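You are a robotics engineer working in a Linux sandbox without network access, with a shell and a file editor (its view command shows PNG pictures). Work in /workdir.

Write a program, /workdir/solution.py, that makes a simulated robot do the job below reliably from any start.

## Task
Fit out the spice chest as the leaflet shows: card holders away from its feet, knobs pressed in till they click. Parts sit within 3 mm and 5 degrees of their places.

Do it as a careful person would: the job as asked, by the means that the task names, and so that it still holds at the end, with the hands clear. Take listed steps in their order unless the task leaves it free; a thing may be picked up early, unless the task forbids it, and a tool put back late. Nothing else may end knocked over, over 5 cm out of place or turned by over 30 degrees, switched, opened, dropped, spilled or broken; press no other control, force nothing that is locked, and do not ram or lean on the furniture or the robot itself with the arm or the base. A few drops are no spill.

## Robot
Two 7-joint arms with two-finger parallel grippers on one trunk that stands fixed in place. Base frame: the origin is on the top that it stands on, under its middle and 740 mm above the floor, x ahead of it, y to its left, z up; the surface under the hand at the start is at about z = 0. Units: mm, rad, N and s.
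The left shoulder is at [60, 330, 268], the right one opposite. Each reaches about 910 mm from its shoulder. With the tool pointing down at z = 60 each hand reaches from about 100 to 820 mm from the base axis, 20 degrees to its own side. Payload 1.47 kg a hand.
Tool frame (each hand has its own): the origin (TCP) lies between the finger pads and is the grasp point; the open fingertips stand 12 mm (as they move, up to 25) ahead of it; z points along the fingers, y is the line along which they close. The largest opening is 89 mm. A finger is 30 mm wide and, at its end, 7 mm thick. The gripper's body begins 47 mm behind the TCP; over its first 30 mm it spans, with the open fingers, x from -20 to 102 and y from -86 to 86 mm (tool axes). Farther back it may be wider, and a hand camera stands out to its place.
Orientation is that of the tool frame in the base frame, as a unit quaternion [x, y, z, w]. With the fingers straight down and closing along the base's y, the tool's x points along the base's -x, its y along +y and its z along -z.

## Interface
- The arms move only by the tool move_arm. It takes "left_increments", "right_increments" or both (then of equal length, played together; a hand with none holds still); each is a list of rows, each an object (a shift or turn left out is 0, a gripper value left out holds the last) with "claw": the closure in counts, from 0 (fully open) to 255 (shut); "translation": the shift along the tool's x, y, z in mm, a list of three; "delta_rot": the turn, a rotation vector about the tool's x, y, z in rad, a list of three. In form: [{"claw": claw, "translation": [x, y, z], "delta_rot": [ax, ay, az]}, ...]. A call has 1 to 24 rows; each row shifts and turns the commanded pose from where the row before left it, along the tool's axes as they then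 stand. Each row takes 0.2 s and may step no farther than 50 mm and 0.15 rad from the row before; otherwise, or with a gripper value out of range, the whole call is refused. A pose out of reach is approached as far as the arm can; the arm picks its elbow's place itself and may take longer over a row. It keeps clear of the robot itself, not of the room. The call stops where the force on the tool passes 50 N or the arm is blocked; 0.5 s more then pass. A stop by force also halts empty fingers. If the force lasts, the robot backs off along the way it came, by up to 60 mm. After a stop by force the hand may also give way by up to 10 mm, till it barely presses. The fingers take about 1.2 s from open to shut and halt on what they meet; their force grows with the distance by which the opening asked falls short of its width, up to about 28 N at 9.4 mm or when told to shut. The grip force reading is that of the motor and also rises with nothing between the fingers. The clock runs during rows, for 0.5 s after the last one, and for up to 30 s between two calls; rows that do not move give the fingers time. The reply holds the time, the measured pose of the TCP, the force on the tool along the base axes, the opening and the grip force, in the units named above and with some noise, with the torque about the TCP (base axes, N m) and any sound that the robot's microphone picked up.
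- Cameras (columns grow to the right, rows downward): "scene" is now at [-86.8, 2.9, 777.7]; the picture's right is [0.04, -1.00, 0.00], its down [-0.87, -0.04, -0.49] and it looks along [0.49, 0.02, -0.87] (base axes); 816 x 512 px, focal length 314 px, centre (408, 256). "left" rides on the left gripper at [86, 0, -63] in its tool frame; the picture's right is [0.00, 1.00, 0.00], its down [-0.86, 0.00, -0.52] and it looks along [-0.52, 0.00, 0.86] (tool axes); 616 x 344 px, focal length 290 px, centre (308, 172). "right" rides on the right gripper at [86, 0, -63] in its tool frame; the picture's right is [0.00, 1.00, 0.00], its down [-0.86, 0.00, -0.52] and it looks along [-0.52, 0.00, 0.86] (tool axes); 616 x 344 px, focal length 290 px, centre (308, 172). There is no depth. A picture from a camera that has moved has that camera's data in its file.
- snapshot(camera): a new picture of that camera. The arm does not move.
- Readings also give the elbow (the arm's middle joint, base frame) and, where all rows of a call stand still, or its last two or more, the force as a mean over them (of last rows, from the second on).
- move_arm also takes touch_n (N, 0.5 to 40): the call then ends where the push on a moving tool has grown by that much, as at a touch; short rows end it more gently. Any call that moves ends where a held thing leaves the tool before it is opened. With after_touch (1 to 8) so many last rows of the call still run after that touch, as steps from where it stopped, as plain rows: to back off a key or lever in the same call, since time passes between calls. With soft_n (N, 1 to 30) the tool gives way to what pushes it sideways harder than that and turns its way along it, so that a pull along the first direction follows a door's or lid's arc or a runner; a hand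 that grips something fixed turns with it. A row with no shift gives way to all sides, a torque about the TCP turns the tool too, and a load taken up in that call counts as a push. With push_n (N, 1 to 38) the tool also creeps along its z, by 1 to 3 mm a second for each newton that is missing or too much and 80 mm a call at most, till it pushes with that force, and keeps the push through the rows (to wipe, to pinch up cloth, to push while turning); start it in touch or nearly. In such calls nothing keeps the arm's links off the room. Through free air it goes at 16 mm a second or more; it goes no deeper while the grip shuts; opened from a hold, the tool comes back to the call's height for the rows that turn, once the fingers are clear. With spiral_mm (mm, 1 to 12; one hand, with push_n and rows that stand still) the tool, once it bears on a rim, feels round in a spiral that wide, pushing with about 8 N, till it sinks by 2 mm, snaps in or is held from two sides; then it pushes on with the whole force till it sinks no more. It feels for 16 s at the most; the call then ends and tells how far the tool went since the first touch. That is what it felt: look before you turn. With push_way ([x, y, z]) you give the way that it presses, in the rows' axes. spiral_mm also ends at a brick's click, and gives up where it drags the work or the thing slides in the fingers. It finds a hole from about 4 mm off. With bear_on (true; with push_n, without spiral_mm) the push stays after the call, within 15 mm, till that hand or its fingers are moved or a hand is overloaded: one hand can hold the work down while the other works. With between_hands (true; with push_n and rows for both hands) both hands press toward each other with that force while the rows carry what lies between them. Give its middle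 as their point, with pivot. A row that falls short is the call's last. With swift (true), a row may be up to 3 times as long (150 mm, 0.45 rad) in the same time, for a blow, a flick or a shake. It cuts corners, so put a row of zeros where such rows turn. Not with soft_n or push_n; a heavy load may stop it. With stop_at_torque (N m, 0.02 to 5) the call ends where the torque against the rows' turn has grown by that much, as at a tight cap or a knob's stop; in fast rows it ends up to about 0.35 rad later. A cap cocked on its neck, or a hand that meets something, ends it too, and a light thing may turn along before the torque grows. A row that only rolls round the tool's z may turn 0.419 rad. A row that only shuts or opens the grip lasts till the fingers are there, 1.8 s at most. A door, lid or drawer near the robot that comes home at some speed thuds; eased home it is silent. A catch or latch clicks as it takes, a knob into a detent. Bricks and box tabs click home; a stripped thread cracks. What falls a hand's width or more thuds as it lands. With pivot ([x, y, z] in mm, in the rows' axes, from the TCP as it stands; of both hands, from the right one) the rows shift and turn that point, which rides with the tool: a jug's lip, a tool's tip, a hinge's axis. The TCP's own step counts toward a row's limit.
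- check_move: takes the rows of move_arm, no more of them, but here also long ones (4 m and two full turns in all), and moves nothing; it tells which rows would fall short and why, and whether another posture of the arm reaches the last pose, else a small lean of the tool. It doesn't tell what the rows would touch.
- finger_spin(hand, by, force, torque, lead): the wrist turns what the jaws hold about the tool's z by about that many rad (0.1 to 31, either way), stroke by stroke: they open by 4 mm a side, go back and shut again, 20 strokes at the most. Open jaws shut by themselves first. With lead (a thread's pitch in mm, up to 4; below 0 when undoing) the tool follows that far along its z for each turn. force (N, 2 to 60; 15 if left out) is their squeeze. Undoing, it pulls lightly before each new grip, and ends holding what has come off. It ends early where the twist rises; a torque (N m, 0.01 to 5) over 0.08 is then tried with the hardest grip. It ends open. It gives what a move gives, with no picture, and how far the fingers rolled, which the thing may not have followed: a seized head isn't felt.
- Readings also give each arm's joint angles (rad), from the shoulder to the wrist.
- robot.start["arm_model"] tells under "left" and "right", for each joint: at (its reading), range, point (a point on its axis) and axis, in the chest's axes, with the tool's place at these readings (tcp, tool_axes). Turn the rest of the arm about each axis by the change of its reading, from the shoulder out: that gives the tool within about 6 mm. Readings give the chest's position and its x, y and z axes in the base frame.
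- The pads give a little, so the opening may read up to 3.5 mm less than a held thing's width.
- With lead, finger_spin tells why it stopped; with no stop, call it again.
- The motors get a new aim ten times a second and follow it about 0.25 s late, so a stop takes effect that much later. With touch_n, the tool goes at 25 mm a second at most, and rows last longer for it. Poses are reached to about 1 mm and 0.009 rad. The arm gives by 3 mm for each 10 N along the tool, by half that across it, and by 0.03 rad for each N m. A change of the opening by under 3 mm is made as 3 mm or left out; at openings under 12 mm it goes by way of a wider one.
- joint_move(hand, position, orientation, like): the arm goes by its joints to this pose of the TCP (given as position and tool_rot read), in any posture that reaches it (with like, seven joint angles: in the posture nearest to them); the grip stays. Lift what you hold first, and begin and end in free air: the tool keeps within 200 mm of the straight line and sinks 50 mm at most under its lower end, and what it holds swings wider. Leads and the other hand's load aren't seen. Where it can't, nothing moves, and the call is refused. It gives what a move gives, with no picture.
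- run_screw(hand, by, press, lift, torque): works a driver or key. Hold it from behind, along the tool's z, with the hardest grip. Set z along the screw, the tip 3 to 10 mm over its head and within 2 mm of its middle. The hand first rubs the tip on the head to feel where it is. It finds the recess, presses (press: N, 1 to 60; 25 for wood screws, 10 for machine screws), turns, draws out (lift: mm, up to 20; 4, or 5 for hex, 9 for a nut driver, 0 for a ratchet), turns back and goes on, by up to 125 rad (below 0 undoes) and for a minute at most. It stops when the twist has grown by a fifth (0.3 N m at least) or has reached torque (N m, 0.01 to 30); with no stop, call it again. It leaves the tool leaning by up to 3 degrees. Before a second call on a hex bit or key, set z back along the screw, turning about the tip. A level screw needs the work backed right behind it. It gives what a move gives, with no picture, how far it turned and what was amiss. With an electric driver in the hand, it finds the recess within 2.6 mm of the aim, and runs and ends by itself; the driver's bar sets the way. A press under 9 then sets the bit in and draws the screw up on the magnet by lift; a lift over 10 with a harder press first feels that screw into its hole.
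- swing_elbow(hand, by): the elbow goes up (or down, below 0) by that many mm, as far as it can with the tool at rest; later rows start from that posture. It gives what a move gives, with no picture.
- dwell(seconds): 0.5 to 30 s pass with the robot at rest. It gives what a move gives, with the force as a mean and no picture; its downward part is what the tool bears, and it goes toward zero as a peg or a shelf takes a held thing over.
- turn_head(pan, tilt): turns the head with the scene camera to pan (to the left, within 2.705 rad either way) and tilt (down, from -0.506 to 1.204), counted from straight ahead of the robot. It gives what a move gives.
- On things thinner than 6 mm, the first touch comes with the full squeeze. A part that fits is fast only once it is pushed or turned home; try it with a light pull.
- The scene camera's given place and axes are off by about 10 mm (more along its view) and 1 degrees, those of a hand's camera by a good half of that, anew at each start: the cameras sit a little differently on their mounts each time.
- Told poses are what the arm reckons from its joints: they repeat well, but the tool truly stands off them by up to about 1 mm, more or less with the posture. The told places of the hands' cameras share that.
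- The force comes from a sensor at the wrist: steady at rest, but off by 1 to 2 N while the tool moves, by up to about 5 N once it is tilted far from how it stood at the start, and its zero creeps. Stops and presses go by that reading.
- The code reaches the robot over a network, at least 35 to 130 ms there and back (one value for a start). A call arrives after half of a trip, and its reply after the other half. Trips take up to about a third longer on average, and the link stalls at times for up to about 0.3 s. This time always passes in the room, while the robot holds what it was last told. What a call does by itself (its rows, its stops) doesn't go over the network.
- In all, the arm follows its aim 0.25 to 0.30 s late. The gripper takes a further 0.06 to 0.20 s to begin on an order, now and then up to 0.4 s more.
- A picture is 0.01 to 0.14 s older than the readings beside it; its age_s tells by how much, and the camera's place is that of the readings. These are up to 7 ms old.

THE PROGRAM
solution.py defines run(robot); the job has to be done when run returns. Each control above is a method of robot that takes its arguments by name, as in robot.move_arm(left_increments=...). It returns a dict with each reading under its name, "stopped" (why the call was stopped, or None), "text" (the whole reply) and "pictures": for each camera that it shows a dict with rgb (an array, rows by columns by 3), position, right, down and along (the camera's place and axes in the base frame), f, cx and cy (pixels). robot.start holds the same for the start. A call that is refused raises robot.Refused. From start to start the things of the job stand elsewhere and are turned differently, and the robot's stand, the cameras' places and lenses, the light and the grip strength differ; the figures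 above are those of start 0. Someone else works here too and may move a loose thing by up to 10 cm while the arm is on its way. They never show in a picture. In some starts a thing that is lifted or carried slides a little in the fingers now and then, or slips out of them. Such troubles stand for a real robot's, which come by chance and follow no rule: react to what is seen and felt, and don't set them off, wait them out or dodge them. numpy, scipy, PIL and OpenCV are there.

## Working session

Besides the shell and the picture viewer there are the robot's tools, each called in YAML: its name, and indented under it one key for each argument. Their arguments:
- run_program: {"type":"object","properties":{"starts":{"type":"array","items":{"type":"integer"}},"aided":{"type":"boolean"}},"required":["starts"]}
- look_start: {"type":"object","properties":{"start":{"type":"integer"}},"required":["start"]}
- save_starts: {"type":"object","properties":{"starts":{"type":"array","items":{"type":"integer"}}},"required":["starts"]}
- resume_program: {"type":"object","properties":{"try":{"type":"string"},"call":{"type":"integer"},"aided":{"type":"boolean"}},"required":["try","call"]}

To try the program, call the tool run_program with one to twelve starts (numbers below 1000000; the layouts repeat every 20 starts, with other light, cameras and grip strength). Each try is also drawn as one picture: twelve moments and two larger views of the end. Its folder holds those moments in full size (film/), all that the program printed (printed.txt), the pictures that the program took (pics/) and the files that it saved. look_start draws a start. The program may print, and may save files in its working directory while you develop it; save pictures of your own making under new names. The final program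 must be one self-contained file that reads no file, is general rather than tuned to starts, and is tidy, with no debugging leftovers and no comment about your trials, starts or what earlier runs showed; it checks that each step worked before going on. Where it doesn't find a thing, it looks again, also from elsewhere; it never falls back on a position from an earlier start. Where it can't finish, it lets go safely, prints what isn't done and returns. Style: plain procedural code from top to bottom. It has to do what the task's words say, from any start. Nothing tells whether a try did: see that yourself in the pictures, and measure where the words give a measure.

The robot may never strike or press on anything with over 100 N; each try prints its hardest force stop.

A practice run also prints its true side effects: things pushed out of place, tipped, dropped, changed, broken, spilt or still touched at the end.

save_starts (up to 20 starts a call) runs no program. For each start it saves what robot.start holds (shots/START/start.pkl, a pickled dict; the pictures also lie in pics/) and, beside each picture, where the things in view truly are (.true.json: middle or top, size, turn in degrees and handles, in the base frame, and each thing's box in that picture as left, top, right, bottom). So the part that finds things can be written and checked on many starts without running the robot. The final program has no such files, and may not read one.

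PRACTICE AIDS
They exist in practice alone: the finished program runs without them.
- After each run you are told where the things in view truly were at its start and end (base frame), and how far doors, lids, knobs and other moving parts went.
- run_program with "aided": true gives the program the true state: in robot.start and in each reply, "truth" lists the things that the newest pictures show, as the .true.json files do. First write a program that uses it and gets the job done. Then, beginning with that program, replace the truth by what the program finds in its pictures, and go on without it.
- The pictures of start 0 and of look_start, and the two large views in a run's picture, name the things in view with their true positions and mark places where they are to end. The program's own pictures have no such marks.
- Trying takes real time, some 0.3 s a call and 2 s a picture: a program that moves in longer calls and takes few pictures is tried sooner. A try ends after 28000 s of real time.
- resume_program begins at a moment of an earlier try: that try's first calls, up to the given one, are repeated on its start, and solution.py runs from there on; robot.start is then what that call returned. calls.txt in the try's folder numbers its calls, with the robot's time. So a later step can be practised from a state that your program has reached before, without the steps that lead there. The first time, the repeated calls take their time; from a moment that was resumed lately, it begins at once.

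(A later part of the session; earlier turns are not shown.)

run_program:
  starts: [200,201,203,204,205,206,208,209,210,212,216,218]

```text
start 200: the program ran to its end; ended at 1213 s after 725 calls; force stops 0; side effects: none; picture: runs/043_start200/film.png
truly, at the start (base frame, mm): long divider middle [714.0, 297.0, 43.0], turned -135.0 degrees; short divider middle [622.0, 389.0, 43.0], turned -135.0 degrees; short divider middle [668.0, 343.0, 43.0], turned -135.0 degrees; deep drawer middle [295.0, 290.0, 37.0], turned -136.0 degrees; deep drawer middle [195.0, 184.0, 37.0], turned -120.0 degrees; deep drawer middle [129.0, 52.0, 37.0], turned -106.0 degrees; shallow drawer middle [310.0, -199.0, 37.0], turned -149.0 degrees; shallow drawer middle [294.0, 68.0, 37.0], turned 0.0 degrees; shallow drawer middle [433.0, -13.0, 37.0], turned 65.0 degrees; turned knob middle [541.0, 90.0, 8.0], turned 148.0 degrees; turned knob middle [356.0, -253.0, 8.0], turned -22.0 degrees; turned knob middle [180.0, -125.0, 8.0], turned 42.0 degrees; turned knob middle [465.0, 59.0, 8.0], turned 165.0 degrees; turned knob middle [423.0, -172.0, 8.0], turned -123.0 degrees; turned knob middle [380.0, 33.0, 8.0], turned 55.0 degrees; spice chest middle [451.0, 185.0, 42.0], turned -135.0 degrees
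truly, at the end (base frame, mm): long divider middle [458.0, 178.0, 42.0], turned 45.0 degrees; short divider middle [474.0, 205.0, 42.0], turned -45.0 degrees; short divider middle [432.0, 163.0, 42.0], turned -45.0 degrees; deep drawer middle [392.0, 160.0, 42.0], turned -135.0 degrees; deep drawer middle [477.0, 244.0, 42.0], turned -135.0 degrees; deep drawer middle [434.0, 202.0, 42.0], turned -135.0 degrees; shallow drawer middle [519.0, 202.0, 42.0], turned -135.0 degrees; shallow drawer middle [434.0, 118.0, 42.0], turned -135.0 degrees; shallow drawer middle [477.0, 160.0, 42.0], turned -135.0 degrees; turned knob middle [516.0, 205.0, 86.0], turned 29.0 degrees; turned knob middle [431.0, 205.0, 86.0], turned -179.0 degrees; turned knob middle [474.0, 163.0, 86.0], turned 119.0 degrees; turned knob middle [431.0, 121.0, 86.0], turned 152.0 degrees; turned knob middle [389.0, 163.0, 86.0], turned 149.0 degrees; turned knob middle [474.0, 247.0, 86.0], turned 61.0 degrees
Trying again: the long divider is no longer where it was.
The chest is fitted out.

start 201: the program ran to its end; ended at 1158 s after 724 calls; force stops 0; side effects: none; picture: runs/043_start201/film.png
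truly, at the start (base frame, mm): long divider middle [714.0, 297.0, 43.0], turned -135.0 degrees; short divider middle [622.0, 389.0, 43.0], turned -135.0 degrees; short divider middle [668.0, 343.0, 43.0], turned -135.0 degrees; deep drawer middle [127.0, -109.0, 37.0], turned -43.0 degrees; deep drawer middle [241.0, 14.0, 37.0], turned 21.0 degrees; deep drawer middle [237.0, -281.0, 37.0], turned -150.0 degrees; shallow drawer middle [333.0, 49.0, 37.0], turned 177.0 degrees; shallow drawer middle [305.0, -40.0, 37.0], turned -132.0 degrees; shallow drawer middle [257.0, 206.0, 37.0], turned -143.0 degrees; turned knob middle [466.0, -12.0, 8.0], turned 2.0 degrees; turned knob middle [403.0, -205.0, 8.0], turned -87.0 degrees; turned knob middle [388.0, -240.0, 8.0], turned 65.0 degrees; turned knob middle [283.0, -111.0, 8.0], turned 160.0 degrees; turned knob middle [473.0, 20.0, 8.0], turned -91.0 degrees; turned knob middle [308.0, -206.0, 8.0], turned -44.0 degrees; spice chest middle [451.0, 185.0, 42.0], turned -135.0 degrees
truly, at the end (base frame, mm): long divider middle [458.0, 178.0, 42.0], turned -135.0 degrees; short divider middle [474.0, 205.0, 42.0], turned -45.0 degrees; short divider middle [432.0, 163.0, 42.0], turned -45.0 degrees; deep drawer middle [392.0, 160.0, 42.0], turned -135.0 degrees; deep drawer middle [434.0, 202.0, 42.0], turned -135.0 degrees; deep drawer middle [477.0, 245.0, 42.0], turned -135.0 degrees; shallow drawer middle [434.0, 118.0, 42.0], turned -135.0 degrees; shallow drawer middle [520.0, 202.0, 42.0], turned -135.0 degrees; shallow drawer middle [478.0, 160.0, 42.0], turned -135.0 degrees; turned knob middle [389.0, 163.0, 86.0], turned 61.0 degrees; turned knob middle [432.0, 205.0, 86.0], turned 149.0 degrees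; turned knob middle [431.0, 120.0, 86.0], turned 119.0 degrees; turned knob middle [517.0, 205.0, 86.0], turned 31.0 degrees; turned knob middle [474.0, 248.0, 86.0], turned 151.0 degrees; turned knob middle [475.0, 163.0, 86.0], turned 29.0 degrees
Trying again: the deep drawer is no longer where it was.
The chest is fitted out.

start 203: the program ran to its end; ended at 1344 s after 778 calls; force stops 0; side effects: none; picture: runs/043_start203/film.png
truly, at the start (base frame, mm): long divider middle [135.0, 145.0, 43.0], turned 0.0 degrees; short divider middle [135.0, 15.0, 43.0], turned 0.0 degrees; short divider middle [135.0, 80.0, 43.0], turned 0.0 degrees; deep drawer middle [623.0, 25.0, 37.0], turned 72.0 degrees; deep drawer middle [725.0, 10.0, 37.0], turned -173.0 degrees; deep drawer middle [878.0, 169.0, 37.0], turned 72.0 degrees; shallow drawer middle [299.0, 157.0, 37.0], turned -4.0 degrees; shallow drawer middle [791.0, 218.0, 37.0], turned -94.0 degrees; shallow drawer middle [710.0, 90.0, 37.0], turned -4.0 degrees; turned knob middle [609.0, -76.0, 8.0], turned -45.0 degrees; turned knob middle [769.0, 279.0, 8.0], turned -19.0 degrees; turned knob middle [857.0, 58.0, 8.0], turned 54.0 degrees; turned knob middle [579.0, 122.0, 8.0], turned 62.0 degrees; turned knob middle [708.0, -50.0, 8.0], turned 36.0 degrees; turned knob middle [638.0, -40.0, 8.0], turned 173.0 degrees; leaflet middle [352.0, 333.0, 133.0], turned -1.0 degrees
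truly, at the end (base frame, mm): long divider middle [400.0, 48.0, 42.0], turned 0.0 degrees; short divider middle [370.0, 40.0, 42.0], turned 90.0 degrees; short divider middle [430.0, 40.0, 42.0], turned 90.0 degrees; deep drawer middle [400.0, 14.0, 42.0], turned 0.0 degrees; deep drawer middle [461.0, 15.0, 42.0], turned 0.0 degrees; deep drawer middle [340.0, 14.0, 42.0], turned 0.0 degrees; shallow drawer middle [340.0, 74.0, 42.0], turned 0.0 degrees; shallow drawer middle [460.0, 74.0, 42.0], turned 0.0 degrees; shallow drawer middle [401.0, 74.0, 42.0], turned 0.0 degrees; turned knob middle [460.0, 70.0, 86.0], turned -73.0 degrees; turned knob middle [461.0, 11.0, 86.0], turned -135.0 degrees; turned knob middle [340.0, 70.0, 86.0], turned 134.0 degrees; turned knob middle [340.0, 10.0, 86.0], turned -135.0 degrees; turned knob middle [400.0, 10.0, 86.0], turned -163.0 degrees; turned knob middle [401.0, 70.0, 86.0], turned -165.0 degrees
Trying again: the deep drawer slipped out of the fingers.
Trying again: out of reach.
The chest is fitted out.

start 204: the program ran to its end; ended at 1270 s after 762 calls; force stops 0; side effects: none; picture: runs/043_start204/film.png
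truly, at the start (base frame, mm): long divider middle [714.0, 297.0, 43.0], turned -135.0 degrees; short divider middle [622.0, 389.0, 43.0], turned -135.0 degrees; short divider middle [668.0, 343.0, 43.0], turned -135.0 degrees; deep drawer middle [236.0, 37.0, 37.0], turned 92.0 degrees; deep drawer middle [407.0, -255.0, 37.0], turned 117.0 degrees; deep drawer middle [153.0, -132.0, 37.0], turned 50.0 degrees; shallow drawer middle [393.0, 6.0, 37.0], turned -113.0 degrees; shallow drawer middle [321.0, 76.0, 37.0], turned -42.0 degrees; shallow drawer middle [267.0, 261.0, 37.0], turned -58.0 degrees; turned knob middle [317.0, -251.0, 8.0], turned 27.0 degrees; turned knob middle [192.0, -19.0, 8.0], turned 52.0 degrees; turned knob middle [478.0, -145.0, 8.0], turned -121.0 degrees; turned knob middle [268.0, -179.0, 8.0], turned -29.0 degrees; turned knob middle [290.0, -126.0, 8.0], turned -57.0 degrees; turned knob middle [237.0, -63.0, 8.0], turned 121.0 degrees; spice chest middle [451.0, 185.0, 42.0], turned -135.0 degrees
truly, at the end (base frame, mm): long divider middle [459.0, 178.0, 42.0], turned -135.0 degrees; short divider middle [474.0, 205.0, 42.0], turned -45.0 degrees; short divider middle [432.0, 163.0, 42.0], turned -45.0 degrees; deep drawer middle [435.0, 202.0, 42.0], turned -135.0 degrees; deep drawer middle [477.0, 245.0, 42.0], turned -135.0 degrees; deep drawer middle [392.0, 160.0, 42.0], turned -135.0 degrees; shallow drawer middle [477.0, 159.0, 42.0], turned -135.0 degrees; shallow drawer middle [435.0, 117.0, 42.0], turned -135.0 degrees; shallow drawer middle [520.0, 202.0, 42.0], turned -135.0 degrees; turned knob middle [517.0, 205.0, 86.0], turned -120.0 degrees; turned knob middle [474.0, 162.0, 86.0], turned 87.0 degrees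; turned knob middle [390.0, 163.0, 86.0], turned 152.0 degrees; turned knob middle [432.0, 205.0, 86.0], turned 60.0 degrees; turned knob middle [432.0, 120.0, 86.0], turned -151.0 degrees; turned knob middle [474.0, 248.0, 86.0], turned 70.0 degrees
The chest is fitted out.

start 205: the program ran to its end; ended at 1244 s after 770 calls; force stops 0; side effects: none; picture: runs/043_start205/film.png
truly, at the start (base frame, mm): long divider middle [643.0, 297.0, 43.0], turned -135.0 degrees; short divider middle [552.0, 389.0, 43.0], turned -135.0 degrees; short divider middle [598.0, 343.0, 43.0], turned -135.0 degrees; deep drawer middle [140.0, 142.0, 37.0], turned 108.0 degrees; deep drawer middle [137.0, -33.0, 37.0], turned 131.0 degrees; deep drawer middle [278.0, -3.0, 37.0], turned 146.0 degrees; shallow drawer middle [174.0, -109.0, 37.0], turned 142.0 degrees; shallow drawer middle [80.0, -227.0, 37.0], turned 150.0 degrees; shallow drawer middle [380.0, -241.0, 37.0], turned -132.0 degrees; turned knob middle [213.0, -161.0, 8.0], turned 170.0 degrees; turned knob middle [404.0, -139.0, 8.0], turned -104.0 degrees; turned knob middle [206.0, 73.0, 8.0], turned 72.0 degrees; turned knob middle [354.0, -149.0, 8.0], turned 12.0 degrees; turned knob middle [62.0, -130.0, 8.0], turned 112.0 degrees; turned knob middle [358.0, 14.0, 8.0], turned -9.0 degrees; spice chest middle [380.0, 185.0, 42.0], turned -135.0 degrees
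truly, at the end (base frame, mm): long divider middle [388.0, 178.0, 42.0], turned -135.0 degrees; short divider middle [404.0, 205.0, 42.0], turned -45.0 degrees; short divider middle [361.0, 163.0, 42.0], turned -45.0 degrees; deep drawer middle [322.0, 160.0, 42.0], turned -135.0 degrees; deep drawer middle [364.0, 202.0, 42.0], turned -135.0 degrees; deep drawer middle [407.0, 244.0, 42.0], turned -135.0 degrees; shallow drawer middle [449.0, 202.0, 42.0], turned -135.0 degrees; shallow drawer middle [364.0, 117.0, 42.0], turned -135.0 degrees; shallow drawer middle [406.0, 159.0, 42.0], turned -135.0 degrees; turned knob middle [319.0, 163.0, 86.0], turned -90.0 degrees; turned knob middle [362.0, 205.0, 86.0], turned -180.0 degrees; turned knob middle [404.0, 162.0, 86.0], turned 62.0 degrees; turned knob middle [362.0, 120.0, 86.0], turned -150.0 degrees; turned knob middle [404.0, 247.0, 86.0], turned 179.0 degrees; turned knob middle [446.0, 205.0, 86.0], turned 178.0 degrees
The chest is fitted out.

start 206: the program ran to its end; ended at 1693 s after 1047 calls; force stops 0; side effects: none; picture: runs/043_start206/film.png
truly, at the start (base frame, mm): long divider middle [345.0, 565.0, 43.0], turned -90.0 degrees; short divider middle [280.0, 565.0, 43.0], turned -90.0 degrees; deep drawer middle [289.0, 107.0, 37.0], turned -88.0 degrees; deep drawer middle [92.0, 107.0, 37.0], turned -68.0 degrees; deep drawer middle [144.0, -179.0, 37.0], turned -131.0 degrees; shallow drawer middle [388.0, 357.0, 37.0], turned 94.0 degrees; shallow drawer middle [218.0, 25.0, 37.0], turned -73.0 degrees; shallow drawer middle [420.0, -162.0, 37.0], turned -132.0 degrees; turned knob middle [416.0, -17.0, 25.0], turned -74.0 degrees; turned knob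 middle [113.0, 200.0, 8.0], turned 115.0 degrees; turned knob middle [386.0, 106.0, 8.0], turned 148.0 degrees; turned knob middle [436.0, -81.0, 8.0], turned -67.0 degrees; turned knob middle [505.0, 52.0, 8.0], turned -22.0 degrees; turned knob middle [355.0, 168.0, 8.0], turned 64.0 degrees; leaflet middle [537.0, 357.0, 133.0], turned -91.0 degrees; spice chest middle [238.0, 300.0, 42.0], turned -90.0 degrees
truly, at the end (base frame, mm): long divider middle [248.0, 300.0, 42.0], turned 90.0 degrees; short divider middle [240.0, 330.0, 42.0], turned 0.0 degrees; short divider middle [240.0, 270.0, 42.0], turned 0.0 degrees; deep drawer middle [214.0, 300.0, 42.0], turned -90.0 degrees; deep drawer middle [215.0, 361.0, 42.0], turned -90.0 degrees; deep drawer middle [214.0, 240.0, 42.0], turned -90.0 degrees; shallow drawer middle [275.0, 300.0, 42.0], turned -90.0 degrees; shallow drawer middle [275.0, 360.0, 42.0], turned -90.0 degrees; shallow drawer middle [275.0, 241.0, 42.0], turned -90.0 degrees; turned knob middle [271.0, 360.0, 86.0], turned 164.0 degrees; turned knob middle [271.0, 300.0, 86.0], turned 164.0 degrees; turned knob middle [210.0, 240.0, 86.0], turned -103.0 degrees; turned knob middle [211.0, 361.0, 86.0], turned 15.0 degrees; turned knob middle [271.0, 241.0, 86.0], turned -43.0 degrees; turned knob middle [210.0, 300.0, 86.0], turned -75.0 degrees
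Trying again: the deep drawer is no longer where it was.
Trying again: the knob does not go in.
Trying again: the knob does not go in.
The chest is fitted out.

start 208: the program ran to its end; ended at 3330 s after 1358 calls; force stops 0; side effects: none; picture: runs/043_start208/film.png
truly, at the start (base frame, mm): long divider middle [679.0, 332.0, 43.0], turned -135.0 degrees; short divider middle [587.0, 424.0, 43.0], turned -135.0 degrees; short divider middle [633.0, 378.0, 43.0], turned -135.0 degrees; deep drawer middle [208.0, 240.0, 37.0], turned 85.0 degrees; deep drawer middle [188.0, 30.0, 37.0], turned -27.0 degrees; deep drawer middle [108.0, -135.0, 37.0], turned -150.0 degrees; shallow drawer middle [466.0, 43.0, 37.0], turned 47.0 degrees; shallow drawer middle [295.0, 55.0, 37.0], turned 71.0 degrees; shallow drawer middle [125.0, 95.0, 37.0], turned 146.0 degrees; turned knob middle [367.0, -162.0, 8.0], turned -87.0 degrees; turned knob middle [236.0, -75.0, 8.0], turned -85.0 degrees; turned knob middle [419.0, -162.0, 9.0], turned 71.0 degrees; turned knob middle [386.0, -199.0, 8.0], turned -137.0 degrees; turned knob middle [334.0, -219.0, 8.0], turned -156.0 degrees; turned knob middle [261.0, -191.0, 8.0], turned -105.0 degrees; spice chest middle [416.0, 221.0, 42.0], turned -135.0 degrees
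truly, at the end (base frame, mm): long divider middle [424.0, 214.0, 42.0], turned -135.0 degrees; short divider middle [439.0, 241.0, 42.0], turned -45.0 degrees; short divider middle [397.0, 198.0, 42.0], turned -45.0 degrees; deep drawer middle [442.0, 280.0, 42.0], turned -135.0 degrees; deep drawer middle [400.0, 238.0, 42.0], turned -135.0 degrees; deep drawer middle [357.0, 195.0, 42.0], turned -135.0 degrees; shallow drawer middle [400.0, 153.0, 42.0], turned -135.0 degrees; shallow drawer middle [442.0, 195.0, 42.0], turned -135.0 degrees; shallow drawer middle [485.0, 238.0, 42.0], turned -135.0 degrees; turned knob middle [482.0, 241.0, 86.0], turned 151.0 degrees; turned knob middle [354.0, 198.0, 86.0], turned -90.0 degrees; turned knob middle [439.0, 198.0, 86.0], turned 149.0 degrees; turned knob middle [440.0, 283.0, 86.0], turned 151.0 degrees; turned knob middle [398.0, 241.0, 86.0], turned -179.0 degrees; turned knob middle [398.0, 156.0, 86.0], turned 162.0 degrees
Trying again: the knob slipped out of the fingers.
Trying again: the knob slipped out of the fingers.
Trying again: the fingers did not get hold of the knob.
Trying again: the fingers did not get hold of the knob.
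Trying again: the knob is no longer where it was.
Trying again: the fingers did not get hold of the knob.
Trying again: the fingers did not get hold of the knob.
The chest is fitted out.

start 209: the program ran to its end; ended at 1317 s after 792 calls; force stops 0; side effects: none; picture: runs/043_start209/film.png
truly, at the start (base frame, mm): long divider middle [643.0, 297.0, 43.0], turned -135.0 degrees; short divider middle [552.0, 389.0, 43.0], turned -135.0 degrees; short divider middle [598.0, 343.0, 43.0], turned -135.0 degrees; deep drawer middle [209.0, 236.0, 37.0], turned -77.0 degrees; deep drawer middle [182.0, 116.0, 37.0], turned 5.0 degrees; deep drawer middle [110.0, -206.0, 37.0], turned -45.0 degrees; shallow drawer middle [498.0, 121.0, 37.0], turned -31.0 degrees; shallow drawer middle [120.0, -2.0, 37.0], turned 17.0 degrees; shallow drawer middle [407.0, -293.0, 37.0], turned 156.0 degrees; turned knob middle [292.0, 0.0, 8.0], turned -136.0 degrees; turned knob middle [331.0, 52.0, 8.0], turned 176.0 degrees; turned knob middle [84.0, -101.0, 8.0], turned -164.0 degrees; turned knob middle [172.0, -45.0, 8.0], turned -16.0 degrees; turned knob middle [338.0, -170.0, 8.0], turned -172.0 degrees; turned knob middle [447.0, 80.0, 8.0], turned 37.0 degrees; leaflet middle [629.0, 21.0, 133.0], turned -136.0 degrees
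truly, at the end (base frame, mm): long divider middle [388.0, 178.0, 42.0], turned -135.0 degrees; short divider middle [403.0, 205.0, 42.0], turned -45.0 degrees; short divider middle [361.0, 163.0, 42.0], turned -45.0 degrees; deep drawer middle [364.0, 203.0, 42.0], turned -135.0 degrees; deep drawer middle [322.0, 160.0, 42.0], turned -135.0 degrees; deep drawer middle [406.0, 245.0, 42.0], turned -135.0 degrees; shallow drawer middle [364.0, 118.0, 42.0], turned -135.0 degrees; shallow drawer middle [407.0, 160.0, 42.0], turned -135.0 degrees; shallow drawer middle [449.0, 202.0, 42.0], turned -135.0 degrees; turned knob middle [404.0, 248.0, 86.0], turned 178.0 degrees; turned knob middle [319.0, 163.0, 86.0], turned -150.0 degrees; turned knob middle [404.0, 163.0, 86.0], turned 60.0 degrees; turned knob middle [361.0, 206.0, 86.0], turned 30.0 degrees; turned knob middle [361.0, 121.0, 86.0], turned -119.0 degrees; turned knob middle [446.0, 205.0, 86.0], turned 31.0 degrees
Trying again: the knob has slid too far in the fingers.
The chest is fitted out.

start 210: the program ran to its end; ended at 1925 s after 951 calls; force stops 0; side effects: none; picture: runs/043_start210/film.png
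truly, at the start (base frame, mm): long divider middle [135.0, 145.0, 43.0], turned 0.0 degrees; short divider middle [135.0, 15.0, 43.0], turned 0.0 degrees; short divider middle [135.0, 80.0, 43.0], turned 0.0 degrees; deep drawer middle [497.0, -134.0, 37.0], turned 77.0 degrees; deep drawer middle [689.0, -83.0, 37.0], turned -22.0 degrees; deep drawer middle [791.0, -50.0, 37.0], turned -18.0 degrees; shallow drawer middle [765.0, 320.0, 37.0], turned 17.0 degrees; shallow drawer middle [725.0, 102.0, 37.0], turned -107.0 degrees; shallow drawer middle [815.0, 96.0, 37.0], turned -87.0 degrees; turned knob middle [668.0, 113.0, 8.0], turned 142.0 degrees; turned knob middle [672.0, 256.0, 8.0], turned 57.0 degrees; turned knob middle [356.0, 153.0, 8.0], turned 175.0 degrees; turned knob middle [614.0, 5.0, 8.0], turned 18.0 degrees; turned knob middle [589.0, 155.0, 8.0], turned 104.0 degrees; leaflet middle [361.0, 317.0, 133.0], turned 0.0 degrees; spice chest middle [400.0, 38.0, 42.0], turned 0.0 degrees
truly, at the end (base frame, mm): long divider middle [400.0, 48.0, 42.0], turned 0.0 degrees; short divider middle [370.0, 40.0, 42.0], turned 90.0 degrees; short divider middle [430.0, 40.0, 42.0], turned 90.0 degrees; deep drawer middle [400.0, 14.0, 42.0], turned 0.0 degrees; deep drawer middle [341.0, 14.0, 42.0], turned 0.0 degrees; deep drawer middle [460.0, 14.0, 42.0], turned 0.0 degrees; shallow drawer middle [400.0, 74.0, 42.0], turned 0.0 degrees; shallow drawer middle [340.0, 74.0, 42.0], turned 0.0 degrees; shallow drawer middle [460.0, 74.0, 42.0], turned 0.0 degrees; turned knob middle [400.0, 10.0, 86.0], turned 165.0 degrees; turned knob middle [460.0, 70.0, 86.0], turned -74.0 degrees; turned knob middle [400.0, 70.0, 86.0], turned -88.0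 degrees; turned knob middle [340.0, 70.0, 86.0], turned 167.0 degrees; turned knob middle [460.0, 10.0, 86.0], turned -166.0 degrees; turned knob middle [341.0, 10.0, 86.0], turned -13.0 degrees
Trying again: the shallow drawer slipped out of the fingers.
Trying again: the knob slipped out of the fingers.
The chest is fitted out.

start 212: the program ran to its end; ended at 1045 s after 638 calls; force stops 0; side effects: none; picture: runs/043_start212/film.png
truly, at the start (base frame, mm): long divider middle [714.0, 297.0, 43.0], turned -135.0 degrees; short divider middle [622.0, 389.0, 43.0], turned -135.0 degrees; short divider middle [668.0, 343.0, 43.0], turned -135.0 degrees; deep drawer middle [302.0, 99.0, 37.0], turned -127.0 degrees; deep drawer middle [502.0, 43.0, 37.0], turned -145.0 degrees; deep drawer middle [390.0, -224.0, 37.0], turned -61.0 degrees; shallow drawer middle [268.0, 287.0, 37.0], turned -170.0 degrees; shallow drawer middle [101.0, -98.0, 37.0], turned -21.0 degrees; shallow drawer middle [313.0, -20.0, 37.0], turned -131.0 degrees; turned knob middle [424.0, 34.0, 8.0], turned 53.0 degrees; turned knob middle [299.0, -200.0, 8.0], turned 166.0 degrees; turned knob middle [189.0, 55.0, 8.0], turned 127.0 degrees; turned knob middle [177.0, -20.0, 8.0], turned -98.0 degrees; turned knob middle [360.0, 39.0, 8.0], turned -101.0 degrees; turned knob middle [233.0, 117.0, 8.0], turned 10.0 degrees; spice chest middle [451.0, 185.0, 42.0], turned -135.0 degrees
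truly, at the end (base frame, mm): long divider middle [458.0, 178.0, 42.0], turned -135.0 degrees; short divider middle [474.0, 205.0, 42.0], turned -45.0 degrees; short divider middle [431.0, 163.0, 42.0], turned -45.0 degrees; deep drawer middle [476.0, 244.0, 42.0], turned -135.0 degrees; deep drawer middle [392.0, 160.0, 42.0], turned -135.0 degrees; deep drawer middle [434.0, 202.0, 42.0], turned -135.0 degrees; shallow drawer middle [476.0, 160.0, 42.0], turned -135.0 degrees; shallow drawer middle [434.0, 118.0, 42.0], turned -135.0 degrees; shallow drawer middle [519.0, 202.0, 42.0], turned -135.0 degrees; turned knob middle [432.0, 120.0, 86.0], turned 118.0 degrees; turned knob middle [473.0, 163.0, 86.0], turned 150.0 degrees; turned knob middle [474.0, 247.0, 86.0], turned 152.0 degrees; turned knob middle [389.0, 163.0, 86.0], turned 92.0 degrees; turned knob middle [516.0, 205.0, 86.0], turned 149.0 degrees; turned knob middle [431.0, 205.0, 86.0], turned 32.0 degrees
The chest is fitted out.

start 216: the program ran to its end; ended at 2503 s after 1326 calls; force stops 0; side effects: none; picture: runs/043_start216/film.png
truly, at the start (base frame, mm): long divider middle [135.0, 145.0, 43.0], turned 0.0 degrees; short divider middle [135.0, 15.0, 43.0], turned 0.0 degrees; short divider middle [135.0, 80.0, 43.0], turned 0.0 degrees; deep drawer middle [533.0, -157.0, 37.0], turned 61.0 degrees; deep drawer middle [841.0, 229.0, 37.0], turned 105.0 degrees; deep drawer middle [680.0, -72.0, 37.0], turned 161.0 degrees; shallow drawer middle [538.0, 169.0, 37.0], turned -12.0 degrees; shallow drawer middle [650.0, 59.0, 37.0], turned -163.0 degrees; shallow drawer middle [563.0, 34.0, 37.0], turned 16.0 degrees; turned knob middle [644.0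, 279.0, 8.0], turned 136.0 degrees; turned knob middle [777.0, 20.0, 8.0], turned 117.0 degrees; turned knob middle [859.0, 104.0, 8.0], turned 61.0 degrees; turned knob middle [302.0, 180.0, 8.0], turned 55.0 degrees; turned knob middle [437.0, 153.0, 8.0], turned -4.0 degrees; turned knob middle [580.0, 99.0, 8.0], turned 89.0 degrees; leaflet middle [363.0, 328.0, 133.0], turned -2.0 degrees
truly, at the end (base frame, mm): long divider middle [399.0, 48.0, 42.0], turned -180.0 degrees; short divider middle [369.0, 40.0, 42.0], turned 90.0 degrees; short divider middle [429.0, 40.0, 42.0], turned 90.0 degrees; deep drawer middle [399.0, 14.0, 42.0], turned 0.0 degrees; deep drawer middle [841.0, 229.0, 37.0], turned 105.0 degrees; deep drawer middle [339.0, 14.0, 42.0], turned 0.0 degrees; shallow drawer middle [538.0, 169.0, 37.0], turned -12.0 degrees; shallow drawer middle [650.0, 59.0, 37.0], turned -163.0 degrees; shallow drawer middle [563.0, 34.0, 37.0], turned 16.0 degrees; turned knob middle [644.0, 279.0, 8.0], turned 136.0 degrees; turned knob middle [777.0, 20.0, 8.0], turned 117.0 degrees; turned knob middle [859.0, 104.0, 8.0], turned 61.0 degrees; turned knob middle [302.0, 180.0, 8.0], turned 55.0 degrees; turned knob middle [437.0, 153.0, 8.0], turned -4.0 degrees; turned knob middle [580.0, 99.0, 8.0], turned 89.0 degrees
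Trying again: the long divider slipped out of the fingers.
Trying again: no view of that place.
Trying again: no view of that place.
Trying again: the short divider does not go in.
Trying again: the short divider does not go in.
Trying again: the short divider does not go in.
Trying again: the short divider does not go in.
Trying again: the short divider does not go in.
Trying again: the fingers did not get hold of the short divider.
Trying again: the fingers did not get hold of the deep drawer.
Stopped, because no deep drawer could be brought into its place. Not fitted: deep drawer, shallow drawer, shallow drawer, shallow drawer, knob, knob, knob, knob, knob, knob.

start 218: the program ran to its end; ended at 1632 s after 882 calls; force stops 0; side effects: none; picture: runs/043_start218/film.png
truly, at the start (base frame, mm): long divider middle [714.0, 297.0, 43.0], turned -135.0 degrees; short divider middle [622.0, 389.0, 43.0], turned -135.0 degrees; short divider middle [668.0, 343.0, 43.0], turned -135.0 degrees; deep drawer middle [199.0, 43.0, 37.0], turned -144.0 degrees; deep drawer middle [321.0, 68.0, 37.0], turned 161.0 degrees; deep drawer middle [154.0, -32.0, 37.0], turned -123.0 degrees; shallow drawer middle [305.0, -37.0, 37.0], turned -59.0 degrees; shallow drawer middle [434.0, -224.0, 37.0], turned -31.0 degrees; shallow drawer middle [243.0, -102.0, 37.0], turned -51.0 degrees; turned knob middle [300.0, -247.0, 8.0], turned -136.0 degrees; turned knob middle [250.0, 109.0, 8.0], turned -101.0 degrees; turned knob middle [280.0, 167.0, 8.0], turned -145.0 degrees; turned knob middle [591.0, 169.0, 8.0], turned 5.0 degrees; turned knob middle [556.0, 117.0, 8.0], turned 149.0 degrees; turned knob middle [142.0, -148.0, 8.0], turned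 -156.0 degrees; spice chest middle [451.0, 185.0, 42.0], turned -135.0 degrees
truly, at the end (base frame, mm): long divider middle [458.0, 178.0, 42.0], turned -135.0 degrees; short divider middle [474.0, 205.0, 42.0], turned -45.0 degrees; short divider middle [432.0, 163.0, 42.0], turned -45.0 degrees; deep drawer middle [392.0, 160.0, 42.0], turned -135.0 degrees; deep drawer middle [477.0, 245.0, 42.0], turned -135.0 degrees; deep drawer middle [435.0, 202.0, 42.0], turned -135.0 degrees; shallow drawer middle [519.0, 202.0, 42.0], turned -135.0 degrees; shallow drawer middle [477.0, 160.0, 42.0], turned -135.0 degrees; shallow drawer middle [435.0, 118.0, 42.0], turned -135.0 degrees; turned knob middle [474.0, 163.0, 86.0], turned 59.0 degrees; turned knob middle [516.0, 205.0, 86.0], turned 151.0 degrees; turned knob middle [474.0, 247.0, 86.0], turned 179.0 degrees; turned knob middle [432.0, 121.0, 86.0], turned -119.0 degrees; turned knob middle [389.0, 163.0, 86.0], turned 116.0 degrees; turned knob middle [432.0, 205.0, 86.0], turned 31.0 degrees
Trying again: the long divider slipped out of the fingers.
Trying again: the deep drawer slipped out of the fingers.
Trying again: the shallow drawer slipped out of the fingers.
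Trying again: the knob has slid too far in the fingers.
The chest is fitted out.
```

```bash
cd /workdir; grep -v -e "   press" -e "   touch" -e "chest view" runs/043_start216/log.txt | cut -c1-175 | awk '/peck/{n++; if(n>2) next} !/peck/{n=0} {print}' | head -230
```

```text
  13.2 fixture chest 0.82 1.00 (array([418.43,  44.62,   0.  ]), np.float64(-0.3))
  13.2 fixture leaflet 0.62 1.00 (array([411.75, 259.23,  -0.  ]), np.float64(-0.7))
  13.2 fixture leaflet 0.67 0.92 (array([392.47, 261.14,   0.  ]), np.float64(-1.6))
  13.2 fixture leaflet 0.67 0.92 (array([392.47, 261.14,   0.  ]), np.float64(-1.6))
  13.2 fixture rack 0.72 0.96 (array([153.93,  95.08,   0.  ]), np.float64(-0.8))
  13.2 fixture block 0.81 1.00 (array([717.26, 208.38,   0.  ]), np.float64(1.1))
  13.2 board 12.30 432.40
  55.2 camera left [ 7.06  2.2   2.49  0.95  1.03 -1.04] chest [-18.36  -6.94   0.    -0.     0.     0.26] share 0.86
  85.4 camera right [-1.71  0.98  5.73  0.31  0.06 -0.45] chest [-0.   -0.45 -0.   -0.    0.   -0.05] share 0.83
  95.6 camera scene [ -5.73 -16.04  -4.92  -3.88   1.5   -1.16] chest [-0.   -0.   -0.    0.   -0.    0.01] share 0.82
  95.6 fixture leaflet 0.60 0.89 (array([362.9 , 247.14,  -0.  ]), np.float64(-2.4))
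  95.6 fixture leaflet 0.63 0.89 (array([374.68, 245.74,  -0.  ]), np.float64(-2.3))
  95.6 fixture leaflet 0.63 0.89 (array([374.68, 245.74,  -0.  ]), np.float64(-2.3))
  95.6 fixture rack 0.80 0.91 (array([134.97,  81.64,   0.  ]), np.float64(-0.8))
  95.6 fixture block 0.85 1.00 (array([676.86, 194.42,  -0.  ]), np.float64(-0.3))
  95.6 board 13.13 352.50
 116.2 rack [0.48 0.84 0.79 0.51 0.82 0.77 0.84 0.6  0.61]
 122.5    part? deep drawer 0.81 [ 541.25 -165.     37.  ] [ 533.33 -157.82   74.  ] [ 0. -0.  1.]
 122.5    part? deep drawer 0.84 [856.25 228.75  37.  ] [843.33 227.83  74.  ] [0. 0. 1.]
 122.5    part? deep drawer 0.80 [687.5  -63.75  37.  ] [681.13 -72.68  74.  ] [ 0. -0.  1.]
 122.5    part? shallow drawer 0.74 [653.75  65.62  37.  ] [651.1   58.86  74.  ] [0. 0. 1.]
 122.5    part? shallow drawer 0.70 [563.75  26.25  37.  ] [563.76  33.65  74.  ] [-0. -0.  1.]
 122.5    part? shallow drawer 0.84 [535.62 166.88  37.  ] [538.97 168.69  74.  ] [-0.  0.  1.]
 122.5 PLAN long divider right True 1.00 [134.97 144.34  80.  ] [0. 0. 1.] -> [400.08  48.22  80.  ] [-0. -0.  1.] lean 15 width 6.00
 135.0    before grip long divider 0.73 0.64 [0.36 0.62 0.09] 0.01
 140.4    gripped 5.90 [ 0.47 -0.09  0.06]
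 141.9    STOP: stopped in row 4 (right hand): the held thing left the tool; the commanded pose is now the measured one
 141.9 TROUBLE the long divider slipped out of the fingers
 149.0    changes []
 155.6 inspect long divider -> long divider 0.94 [143.86 144.48  80.  ] [ 0. -0.  1.] 180
 162.0 PLAN long divider right True 1.00 [143.86 144.48  80.  ] [ 0. -0.  1.] -> [400.08  48.22  80.  ] [-0. -0.  1.] lean 15 width 6.00
 171.4    before grip long divider 0.72 0.62 [0.29 0.14 0.09] 0.18
 176.5    gripped 5.90 [0.57 0.09 0.07]
 184.9    chest 0.83 [-0.47 -0.2  -0.37] [0.09 0.01 0.07]
 187.9    chest 0.86 [-0.8   0.33  0.02] [-0.2   0.01 -0.02]
 190.6    held long divider 0.82 0.76 [ 0.03 -0.12  0.24] [-0.04  0.12  0.07]
 190.6    room 32.07 short 0.00
 200.2    peck 0 at -0.33 [ 1.6 -0.9  3.3] False
 200.2    seated [ 1.6 -0.9  3.3] 5.90 short 0.00
 214.7 DONE long divider
 220.0 PLAN short divider right True 0.39 [134.64  13.7   80.  ] [ 0. -0.  1.] -> [370.07  40.25  80.  ] [-0.  0.  1.] lean 0 width 6.00
 230.0    before grip short divider 0.91 1.00 [2.04 0.92 0.15] 0.02
 235.7    gripped 5.90 [0.73 0.23 0.06]
 241.1    chest 0.90 [-1.05 -0.27 -0.39] [0.07 0.01 0.13]
 241.1    view failed
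 241.1    view failed
 241.1    view failed
 241.1    view failed
 241.1 TROUBLE no view of that place
 269.4    peck 0 at -1.63 [ 0.6  0.1 -0.6] False
 271.4    put down at 5.17
 280.1 PLAN short divider right True 0.48 [134.57  78.92  80.  ] [ 0. -0.  1.] -> [370.07  40.25  80.  ] [-0.  0.  1.] lean 0 width 6.00
 290.0    before grip short divider 0.94 1.00 [0.42 1.21 0.31] 0.23
 295.5    gripped 5.90 [ 0.65  0.07 -0.07]
 301.8    chest 0.88 [-0.73 -0.35 -0.03] [0.07 0.04 0.03]
 301.8    view failed
 301.8    view failed
 301.8    view failed
 301.8    view failed
 301.8 TROUBLE no view of that place
 330.6    peck 0 at -1.39 [ 0.8  0.3 -0.4] False
 333.5    put down at 0.81
 348.5 inspect short divider -> short divider 0.96 [135.22  14.91  80.  ] [-0. -0.  1.] 0
 348.5 PLAN short divider right True 1.00 [135.22  14.91  80.  ] [-0. -0.  1.] -> [370.07  40.25  80.  ] [-0.  0.  1.] lean 15 width 6.00
 354.1    before grip short divider 0.82 0.88 [2.44 0.54 0.17] 0.06
 360.0    gripped 5.90 [ 0.78 -0.38  0.04]
 364.9    chest 0.90 [-0.95 -0.24 -0.2 ] [0.12 0.03 0.09]
 364.9    view failed
 364.9    view failed
 364.9    view failed
 383.7    chest 0.92 [-1.71  0.24  0.09] [-0.09  0.16  0.18]
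 388.9    held short divider 0.79 0.81 [-2.87 -0.09  0.2 ] [ 0.07  0.13 -0.19]
 388.9    room 4.86 short 29.42
 392.1    peck 0 at 42.67 [ 0.6  0.  -0.6] True
 394.6    peck 1 at 44.07 [ 0.4 -1.4  1.2] True
 401.5    seated [ 0.8  0.5 -0.3] 5.90 short 29.42
 415.6 DONE short divider
 427.0 inspect short divider -> short divider 0.96 [135.06  81.    80.  ] [-0.  0.  1.] 180
 427.0 PLAN short divider right True 0.46 [135.06  81.    80.  ] [-0.  0.  1.] -> [430.07  40.2   80.  ] [-0.  0.  1.] lean 0 width 6.00
 436.1    before grip short divider 0.93 1.00 [-1.64 -0.6   0.03] 0.03
 441.4    gripped 5.90 [ 0.88 -0.03 -0.2 ]
 445.6    chest 0.84 [-0.91 -0.11 -0.09] [ 0.06 -0.    0.1 ]
 445.6    view failed
 445.6    view failed
 445.6    view failed
 464.6    chest 0.83 [-0.8   0.9  -0.06] [0.06 0.04 0.2 ]
 470.1    held short divider 0.68 0.59 [-0.94  0.21  2.22] [ 0.12 -0.98  0.03]
 470.1    room 4.58 short 23.33
 476.9    peck 0 at 12.84 [1.  0.2 0.2] True
 479.8    peck 1 at 12.94 [1.9 0.1 0.4] True
 502.3    chest 0.85 [-0.95 -0.23 -0.24] [ 0.05  0.   -0.03]
 502.3    view failed
 502.3    view failed
 502.3    view failed
 521.0    chest 0.84 [-1.46  0.13  0.  ] [-0.04  0.08  0.02]
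 525.6    held short divider 0.67 0.65 [-1.34  0.14  2.57] [ 0.14 -0.84 -0.04]
 525.6    room 4.52 short 23.09
 532.4    peck 0 at 12.78 [ 0.9 -0.6  0.1] True
 535.1    peck 1 at 12.88 [ 1.8 -0.3  0.2] True
 557.9    chest 0.86 [-1.02  0.4  -0.23] [ 0.15 -0.01 -0.06]
 557.9    view failed
 557.9    view failed
 557.9    view failed
 577.8    chest 0.87 [-1.28  0.39  0.14] [-0.06  0.08  0.11]
 582.5    held short divider 0.69 0.64 [-1.15  0.35  2.6 ] [ 0.19 -0.95  0.07]
 582.5    room 4.60 short 23.09
 589.6    peck 0 at 12.52 [2.3 0.2 0.5] True
 592.3    peck 1 at 12.52 [ 2.3 -0.2  0.3] True
 615.7    chest 0.85 [-0.92  0.33 -0.32] [ 0.07 -0.03  0.02]
 615.7    view failed
 615.7    view failed
 615.7    view failed
 634.6    chest 0.88 [-1.14  0.61  0.07] [-0.    0.05  0.07]
 639.4    held short divider 0.68 0.58 [-0.82  0.33  2.27] [-0.09 -1.32  0.14]
 639.4    room 4.71 short 23.57
 642.6    peck 0 at 50.16 [ 0.5 -0.2  0.3] True
 645.5    peck 1 at 49.96 [ 1.2  0.2 -0.4] True
 673.2    chest 0.85 [-1.08  0.21 -0.13] [ 0.07 -0.01  0.06]
 673.2    view failed
 673.2    view failed
 673.2    view failed
 692.0    chest 0.90 [-1.13  0.72  0.23] [-0.03  0.04 -0.07]
 696.7    held short divider 0.70 0.65 [-1.2   0.08  2.25] [-0.03 -1.09 -0.16]
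 696.7    room 4.63 short 23.35
 700.6    peck 0 at 48.62 [ 1.7  0.  -0.5] True
 702.9    peck 1 at 50.42 [ 1.1  0.4 -0.1] True
 729.0 TROUBLE the short divider does not go in
 737.0    peck 0 at -0.56 [ 0.4  0.4 -0.7] False
 740.1    put down at 0.14
 755.0 inspect short divider -> short divider 0.94 [133.7   79.21  80.  ] [-0. -0.  1.] -180
 755.0 PLAN short divider right True 1.00 [133.7   79.21  80.  ] [-0. -0.  1.] -> [430.07  40.2   80.  ] [-0.  0.  1.] lean 15 width 6.00
 765.2    before grip short divider 0.93 1.00 [ 0.38 -0.06 -0.05] 0.28
 770.5    gripped 5.90 [ 0.71 -0.06 -0.1 ]
 774.7    chest 0.83 [-0.7  -0.   -0.28] [ 0.02 -0.04 -0.14]
 774.7    view failed
 774.7    view failed
 789.6    chest 0.88 [-1.41  0.98  0.31] [-0.    0.05  0.07]
 795.5    held short divider 0.69 0.65 [ 0.21  0.15 -0.37] [-0.27  0.19 -0.03]
 795.5    room 8.36 short 29.32
 802.1    peck 0 at 7.19 [0.4 0.4 0.5] True
 804.8    peck 1 at 7.19 [1.2 0.5 0.1] True
 827.1    chest 0.86 [-1.15 -0.13 -0.46] [ 0.08 -0.05 -0.07]
 827.1    view failed
 827.1    view failed
 841.2    posture off [-0.78 -0.    0.8   0.   -0.02 -0.    0.01] [ 0.54  0.02 -0.44  1.5   0.38  1.53  0.66]
 843.0    chest 0.89 [-1.28  0.91 -0.02] [ 0.03  0.08 -0.01]
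 849.1    held short divider 0.69 0.69 [-0.41 -0.01 -0.35] [-0.02  0.15 -0.08]
 849.1    room 8.28 short 29.32
 856.1    peck 0 at 7.19 [0.8 0.  0.4] True
 858.4    peck 1 at 8.39 [ 2.4  0.4 -1.4] True
 881.3    chest 0.88 [-1.05  0.   -0.36] [ 0.09 -0.02  0.03]
 881.3    view failed
 881.3    view failed
 895.6    posture off [-0.8   0.    0.81 -0.   -0.02 -0.    0.01] [ 0.54  0.02 -0.44  1.5   0.37  1.53  0.66]
 897.5    chest 0.89 [-1.55  1.3   0.06] [0.01 0.07 0.07]
 903.4    held short divider 0.69 0.65 [-0.75  0.31 -0.3 ] [0.06 0.28 0.02]
 903.4    room 8.15 short 29.08
 910.3    peck 0 at 7.20 [1.8 0.4 0.3] True
 913.1    peck 1 at 7.40 [ 3.4  0.4 -0.1] True
 936.6    chest 0.87 [-1.    0.54 -0.38] [ 0.11 -0.04 -0.04]
 936.6    view failed
 936.6    view failed
 950.8    posture off [-0.79 -0.    0.81  0.   -0.01 -0.    0.01] [ 0.54  0.02 -0.44  1.5   0.37  1.53  0.66]
 952.8    chest 0.90 [-1.95  1.34  0.26] [0.05 0.12 0.12]
 958.8    held short divider 0.67 0.66 [-0.98  0.32 -0.22] [0.14 0.64 0.06]
 958.8    room 7.95 short 28.88
 961.7    peck 0 at 45.94 [0.8 0.  0. ] True
 965.4    peck 1 at 40.14 [ 0.8 -0.7 -0.7] True
 992.9    chest 0.85 [-1.14  0.54 -0.71] [ 0.1  -0.04  0.03]
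 992.9    view failed
 992.9    view failed
1007.2    posture off [-0.79  0.    0.8  -0.   -0.01 -0.    0.01] [ 0.54  0.02 -0.44  1.5   0.37  1.53  0.66]
1009.1    chest 0.89 [-1.58  1.82  0.01] [0.02 0.06 0.11]
1015.6    held short divider 0.69 0.67 [-0.59 -0.13  0.4 ] [ 0.19  0.43 -0.1 ]
1015.6    room 8.07 short 28.75
1018.9    peck 0 at 44.31 [ 1.3 -0.1 -0.9] True
1025.6    peck 1 at 7.31 [ 0.9 -0.8  0.2] True
1047.2 TROUBLE the short divider does not go in
1056.2    peck 0 at -1.12 [ 0.2  0.8 -0.5] False
1059.1    put down at 0.08
1074.5 inspect short divider -> short divider 0.93 [134.24  79.02  80.  ] [0. 0. 1.] -180
1074.5 PLAN short divider right True 1.00 [134.24  79.02  80.  ] [0. 0. 1.] -> [430.07  40.2   80.  ] [-0.  0.  1.] lean 15 width 6.00
1079.6    before grip short divider 0.83 0.89 [4.28 0.38 0.23] 0.04
1085.0    gripped 5.90 [ 0.4   0.2  -0.26]
1091.7    chest 0.77 [-0.91  0.39 -0.68] [-0.2   0.09 -0.14]
1091.7    view failed
1091.7    view failed
1107.1    chest 0.89 [-1.44  1.54 -0.16] [0.02 0.06 0.1 ]
1113.8    held short divider 0.71 0.58 [-1.76 -0.3   6.2 ] [0.06 2.84 0.2 ]
1113.8    room 9.88 short 24.59
1120.5    peck 0 at 11.63 [ 0.3 -0.1  0.1] True
1123.0    peck 1 at 11.63 [ 1.2  0.1 -0.2] True
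1146.3    chest 0.72 [-1.    0.28 -0.26] [-0.08  0.06  0.07]
1146.3    view failed
1146.3    view failed
1160.4    posture off [-0.79 -0.    0.81 -0.   -0.02 -0.    0.01] [ 0.54  0.02 -0.44  1.5   0.37  1.53  0.66]
1162.3    chest 0.89 [-1.73  1.65  0.05] [0.01 0.09 0.05]
1168.0    held short divider 0.70 0.62 [-2.04 -0.23  5.83] [0.19 2.83 0.16]
1168.0    room 10.02 short 24.61
1171.5    peck 0 at 48.21 [ 1.5 -0.1  0.1] True
1174.0    peck 1 at 49.71 [0.5 0.  0.5] True
1201.0    chest 0.72 [-1.08  0.68 -0.12] [-0.08 -0.05  0.03]
1201.0    view failed
1201.0    view failed
1215.4    posture off [-0.81  0.    0.82 -0.   -0.01 -0.    0.01] [ 0.54  0.02 -0.44  1.5   0.37  1.53  0.66]
1217.3    chest 0.89 [-1.63  1.46 -0.03] [-0.    0.08  0.15]
1224.0    held short divider 0.70 0.61 [-2.86 -0.05  5.88] [ 0.25  2.93 -0.1 ]
1224.0    room 10.25 short 24.65
1227.6    peck 0 at 47.90 [ 1.4 -0.4 -0.1] True
1230.0    peck 1 at 50.30 [0.5 0.3 0.3] True
1257.0    chest 0.63 [-1.16  0.4  -0.45] [-0.02 -0.03  0.  ]
1257.0    view failed
1257.0    view failed
1270.4    posture off [-0.79  0.    0.8  -0.01 -0.02  0.    0.01] [ 0.54  0.02 -0.44  1.5   0.37  1.53  0.66]
1272.2    chest 0.90 [-1.41  1.52  0.23] [-0.    0.07  0.07]
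1277.4    held short divider 0.70 0.62 [-2.53 -0.24  5.92] [ 0.2  2.8 -0.2]
1277.4    room 10.26 short 24.83
1280.3    peck 0 at 50.31 [ 0.6 -0.2 -0.2] True
1284.0    peck 1 at 45.41 [ 1.9  0.  -1.3] True
1312.3    chest 0.75 [-1.05  0.53 -0.4 ] [-0.04 -0.02 -0.01]
1312.3    view failed
1312.3    view failed
1326.5    posture off [-0.78  0.    0.8   0.   -0.02 -0.    0.01] [ 0.54  0.02 -0.44  1.5   0.37  1.53  0.66]
1328.3    chest 0.90 [-1.2   1.62 -0.34] [0.02 0.02 0.07]
1334.1    held short divider 0.70 0.61 [-2.36 -0.55  6.5 ] [ 0.18  2.64 -0.11]
1334.1    room 10.16 short 24.13
1337.3    peck 0 at 50.23 [ 0.9 -0.2  0.6] True
1340.4    peck 1 at 47.73 [ 2.1 -0.2  0.1] True
1362.1 TROUBLE the short divider does not go in
1368.6    peck 0 at 11.17 [ 0.9 -0.1  0.2] True
```

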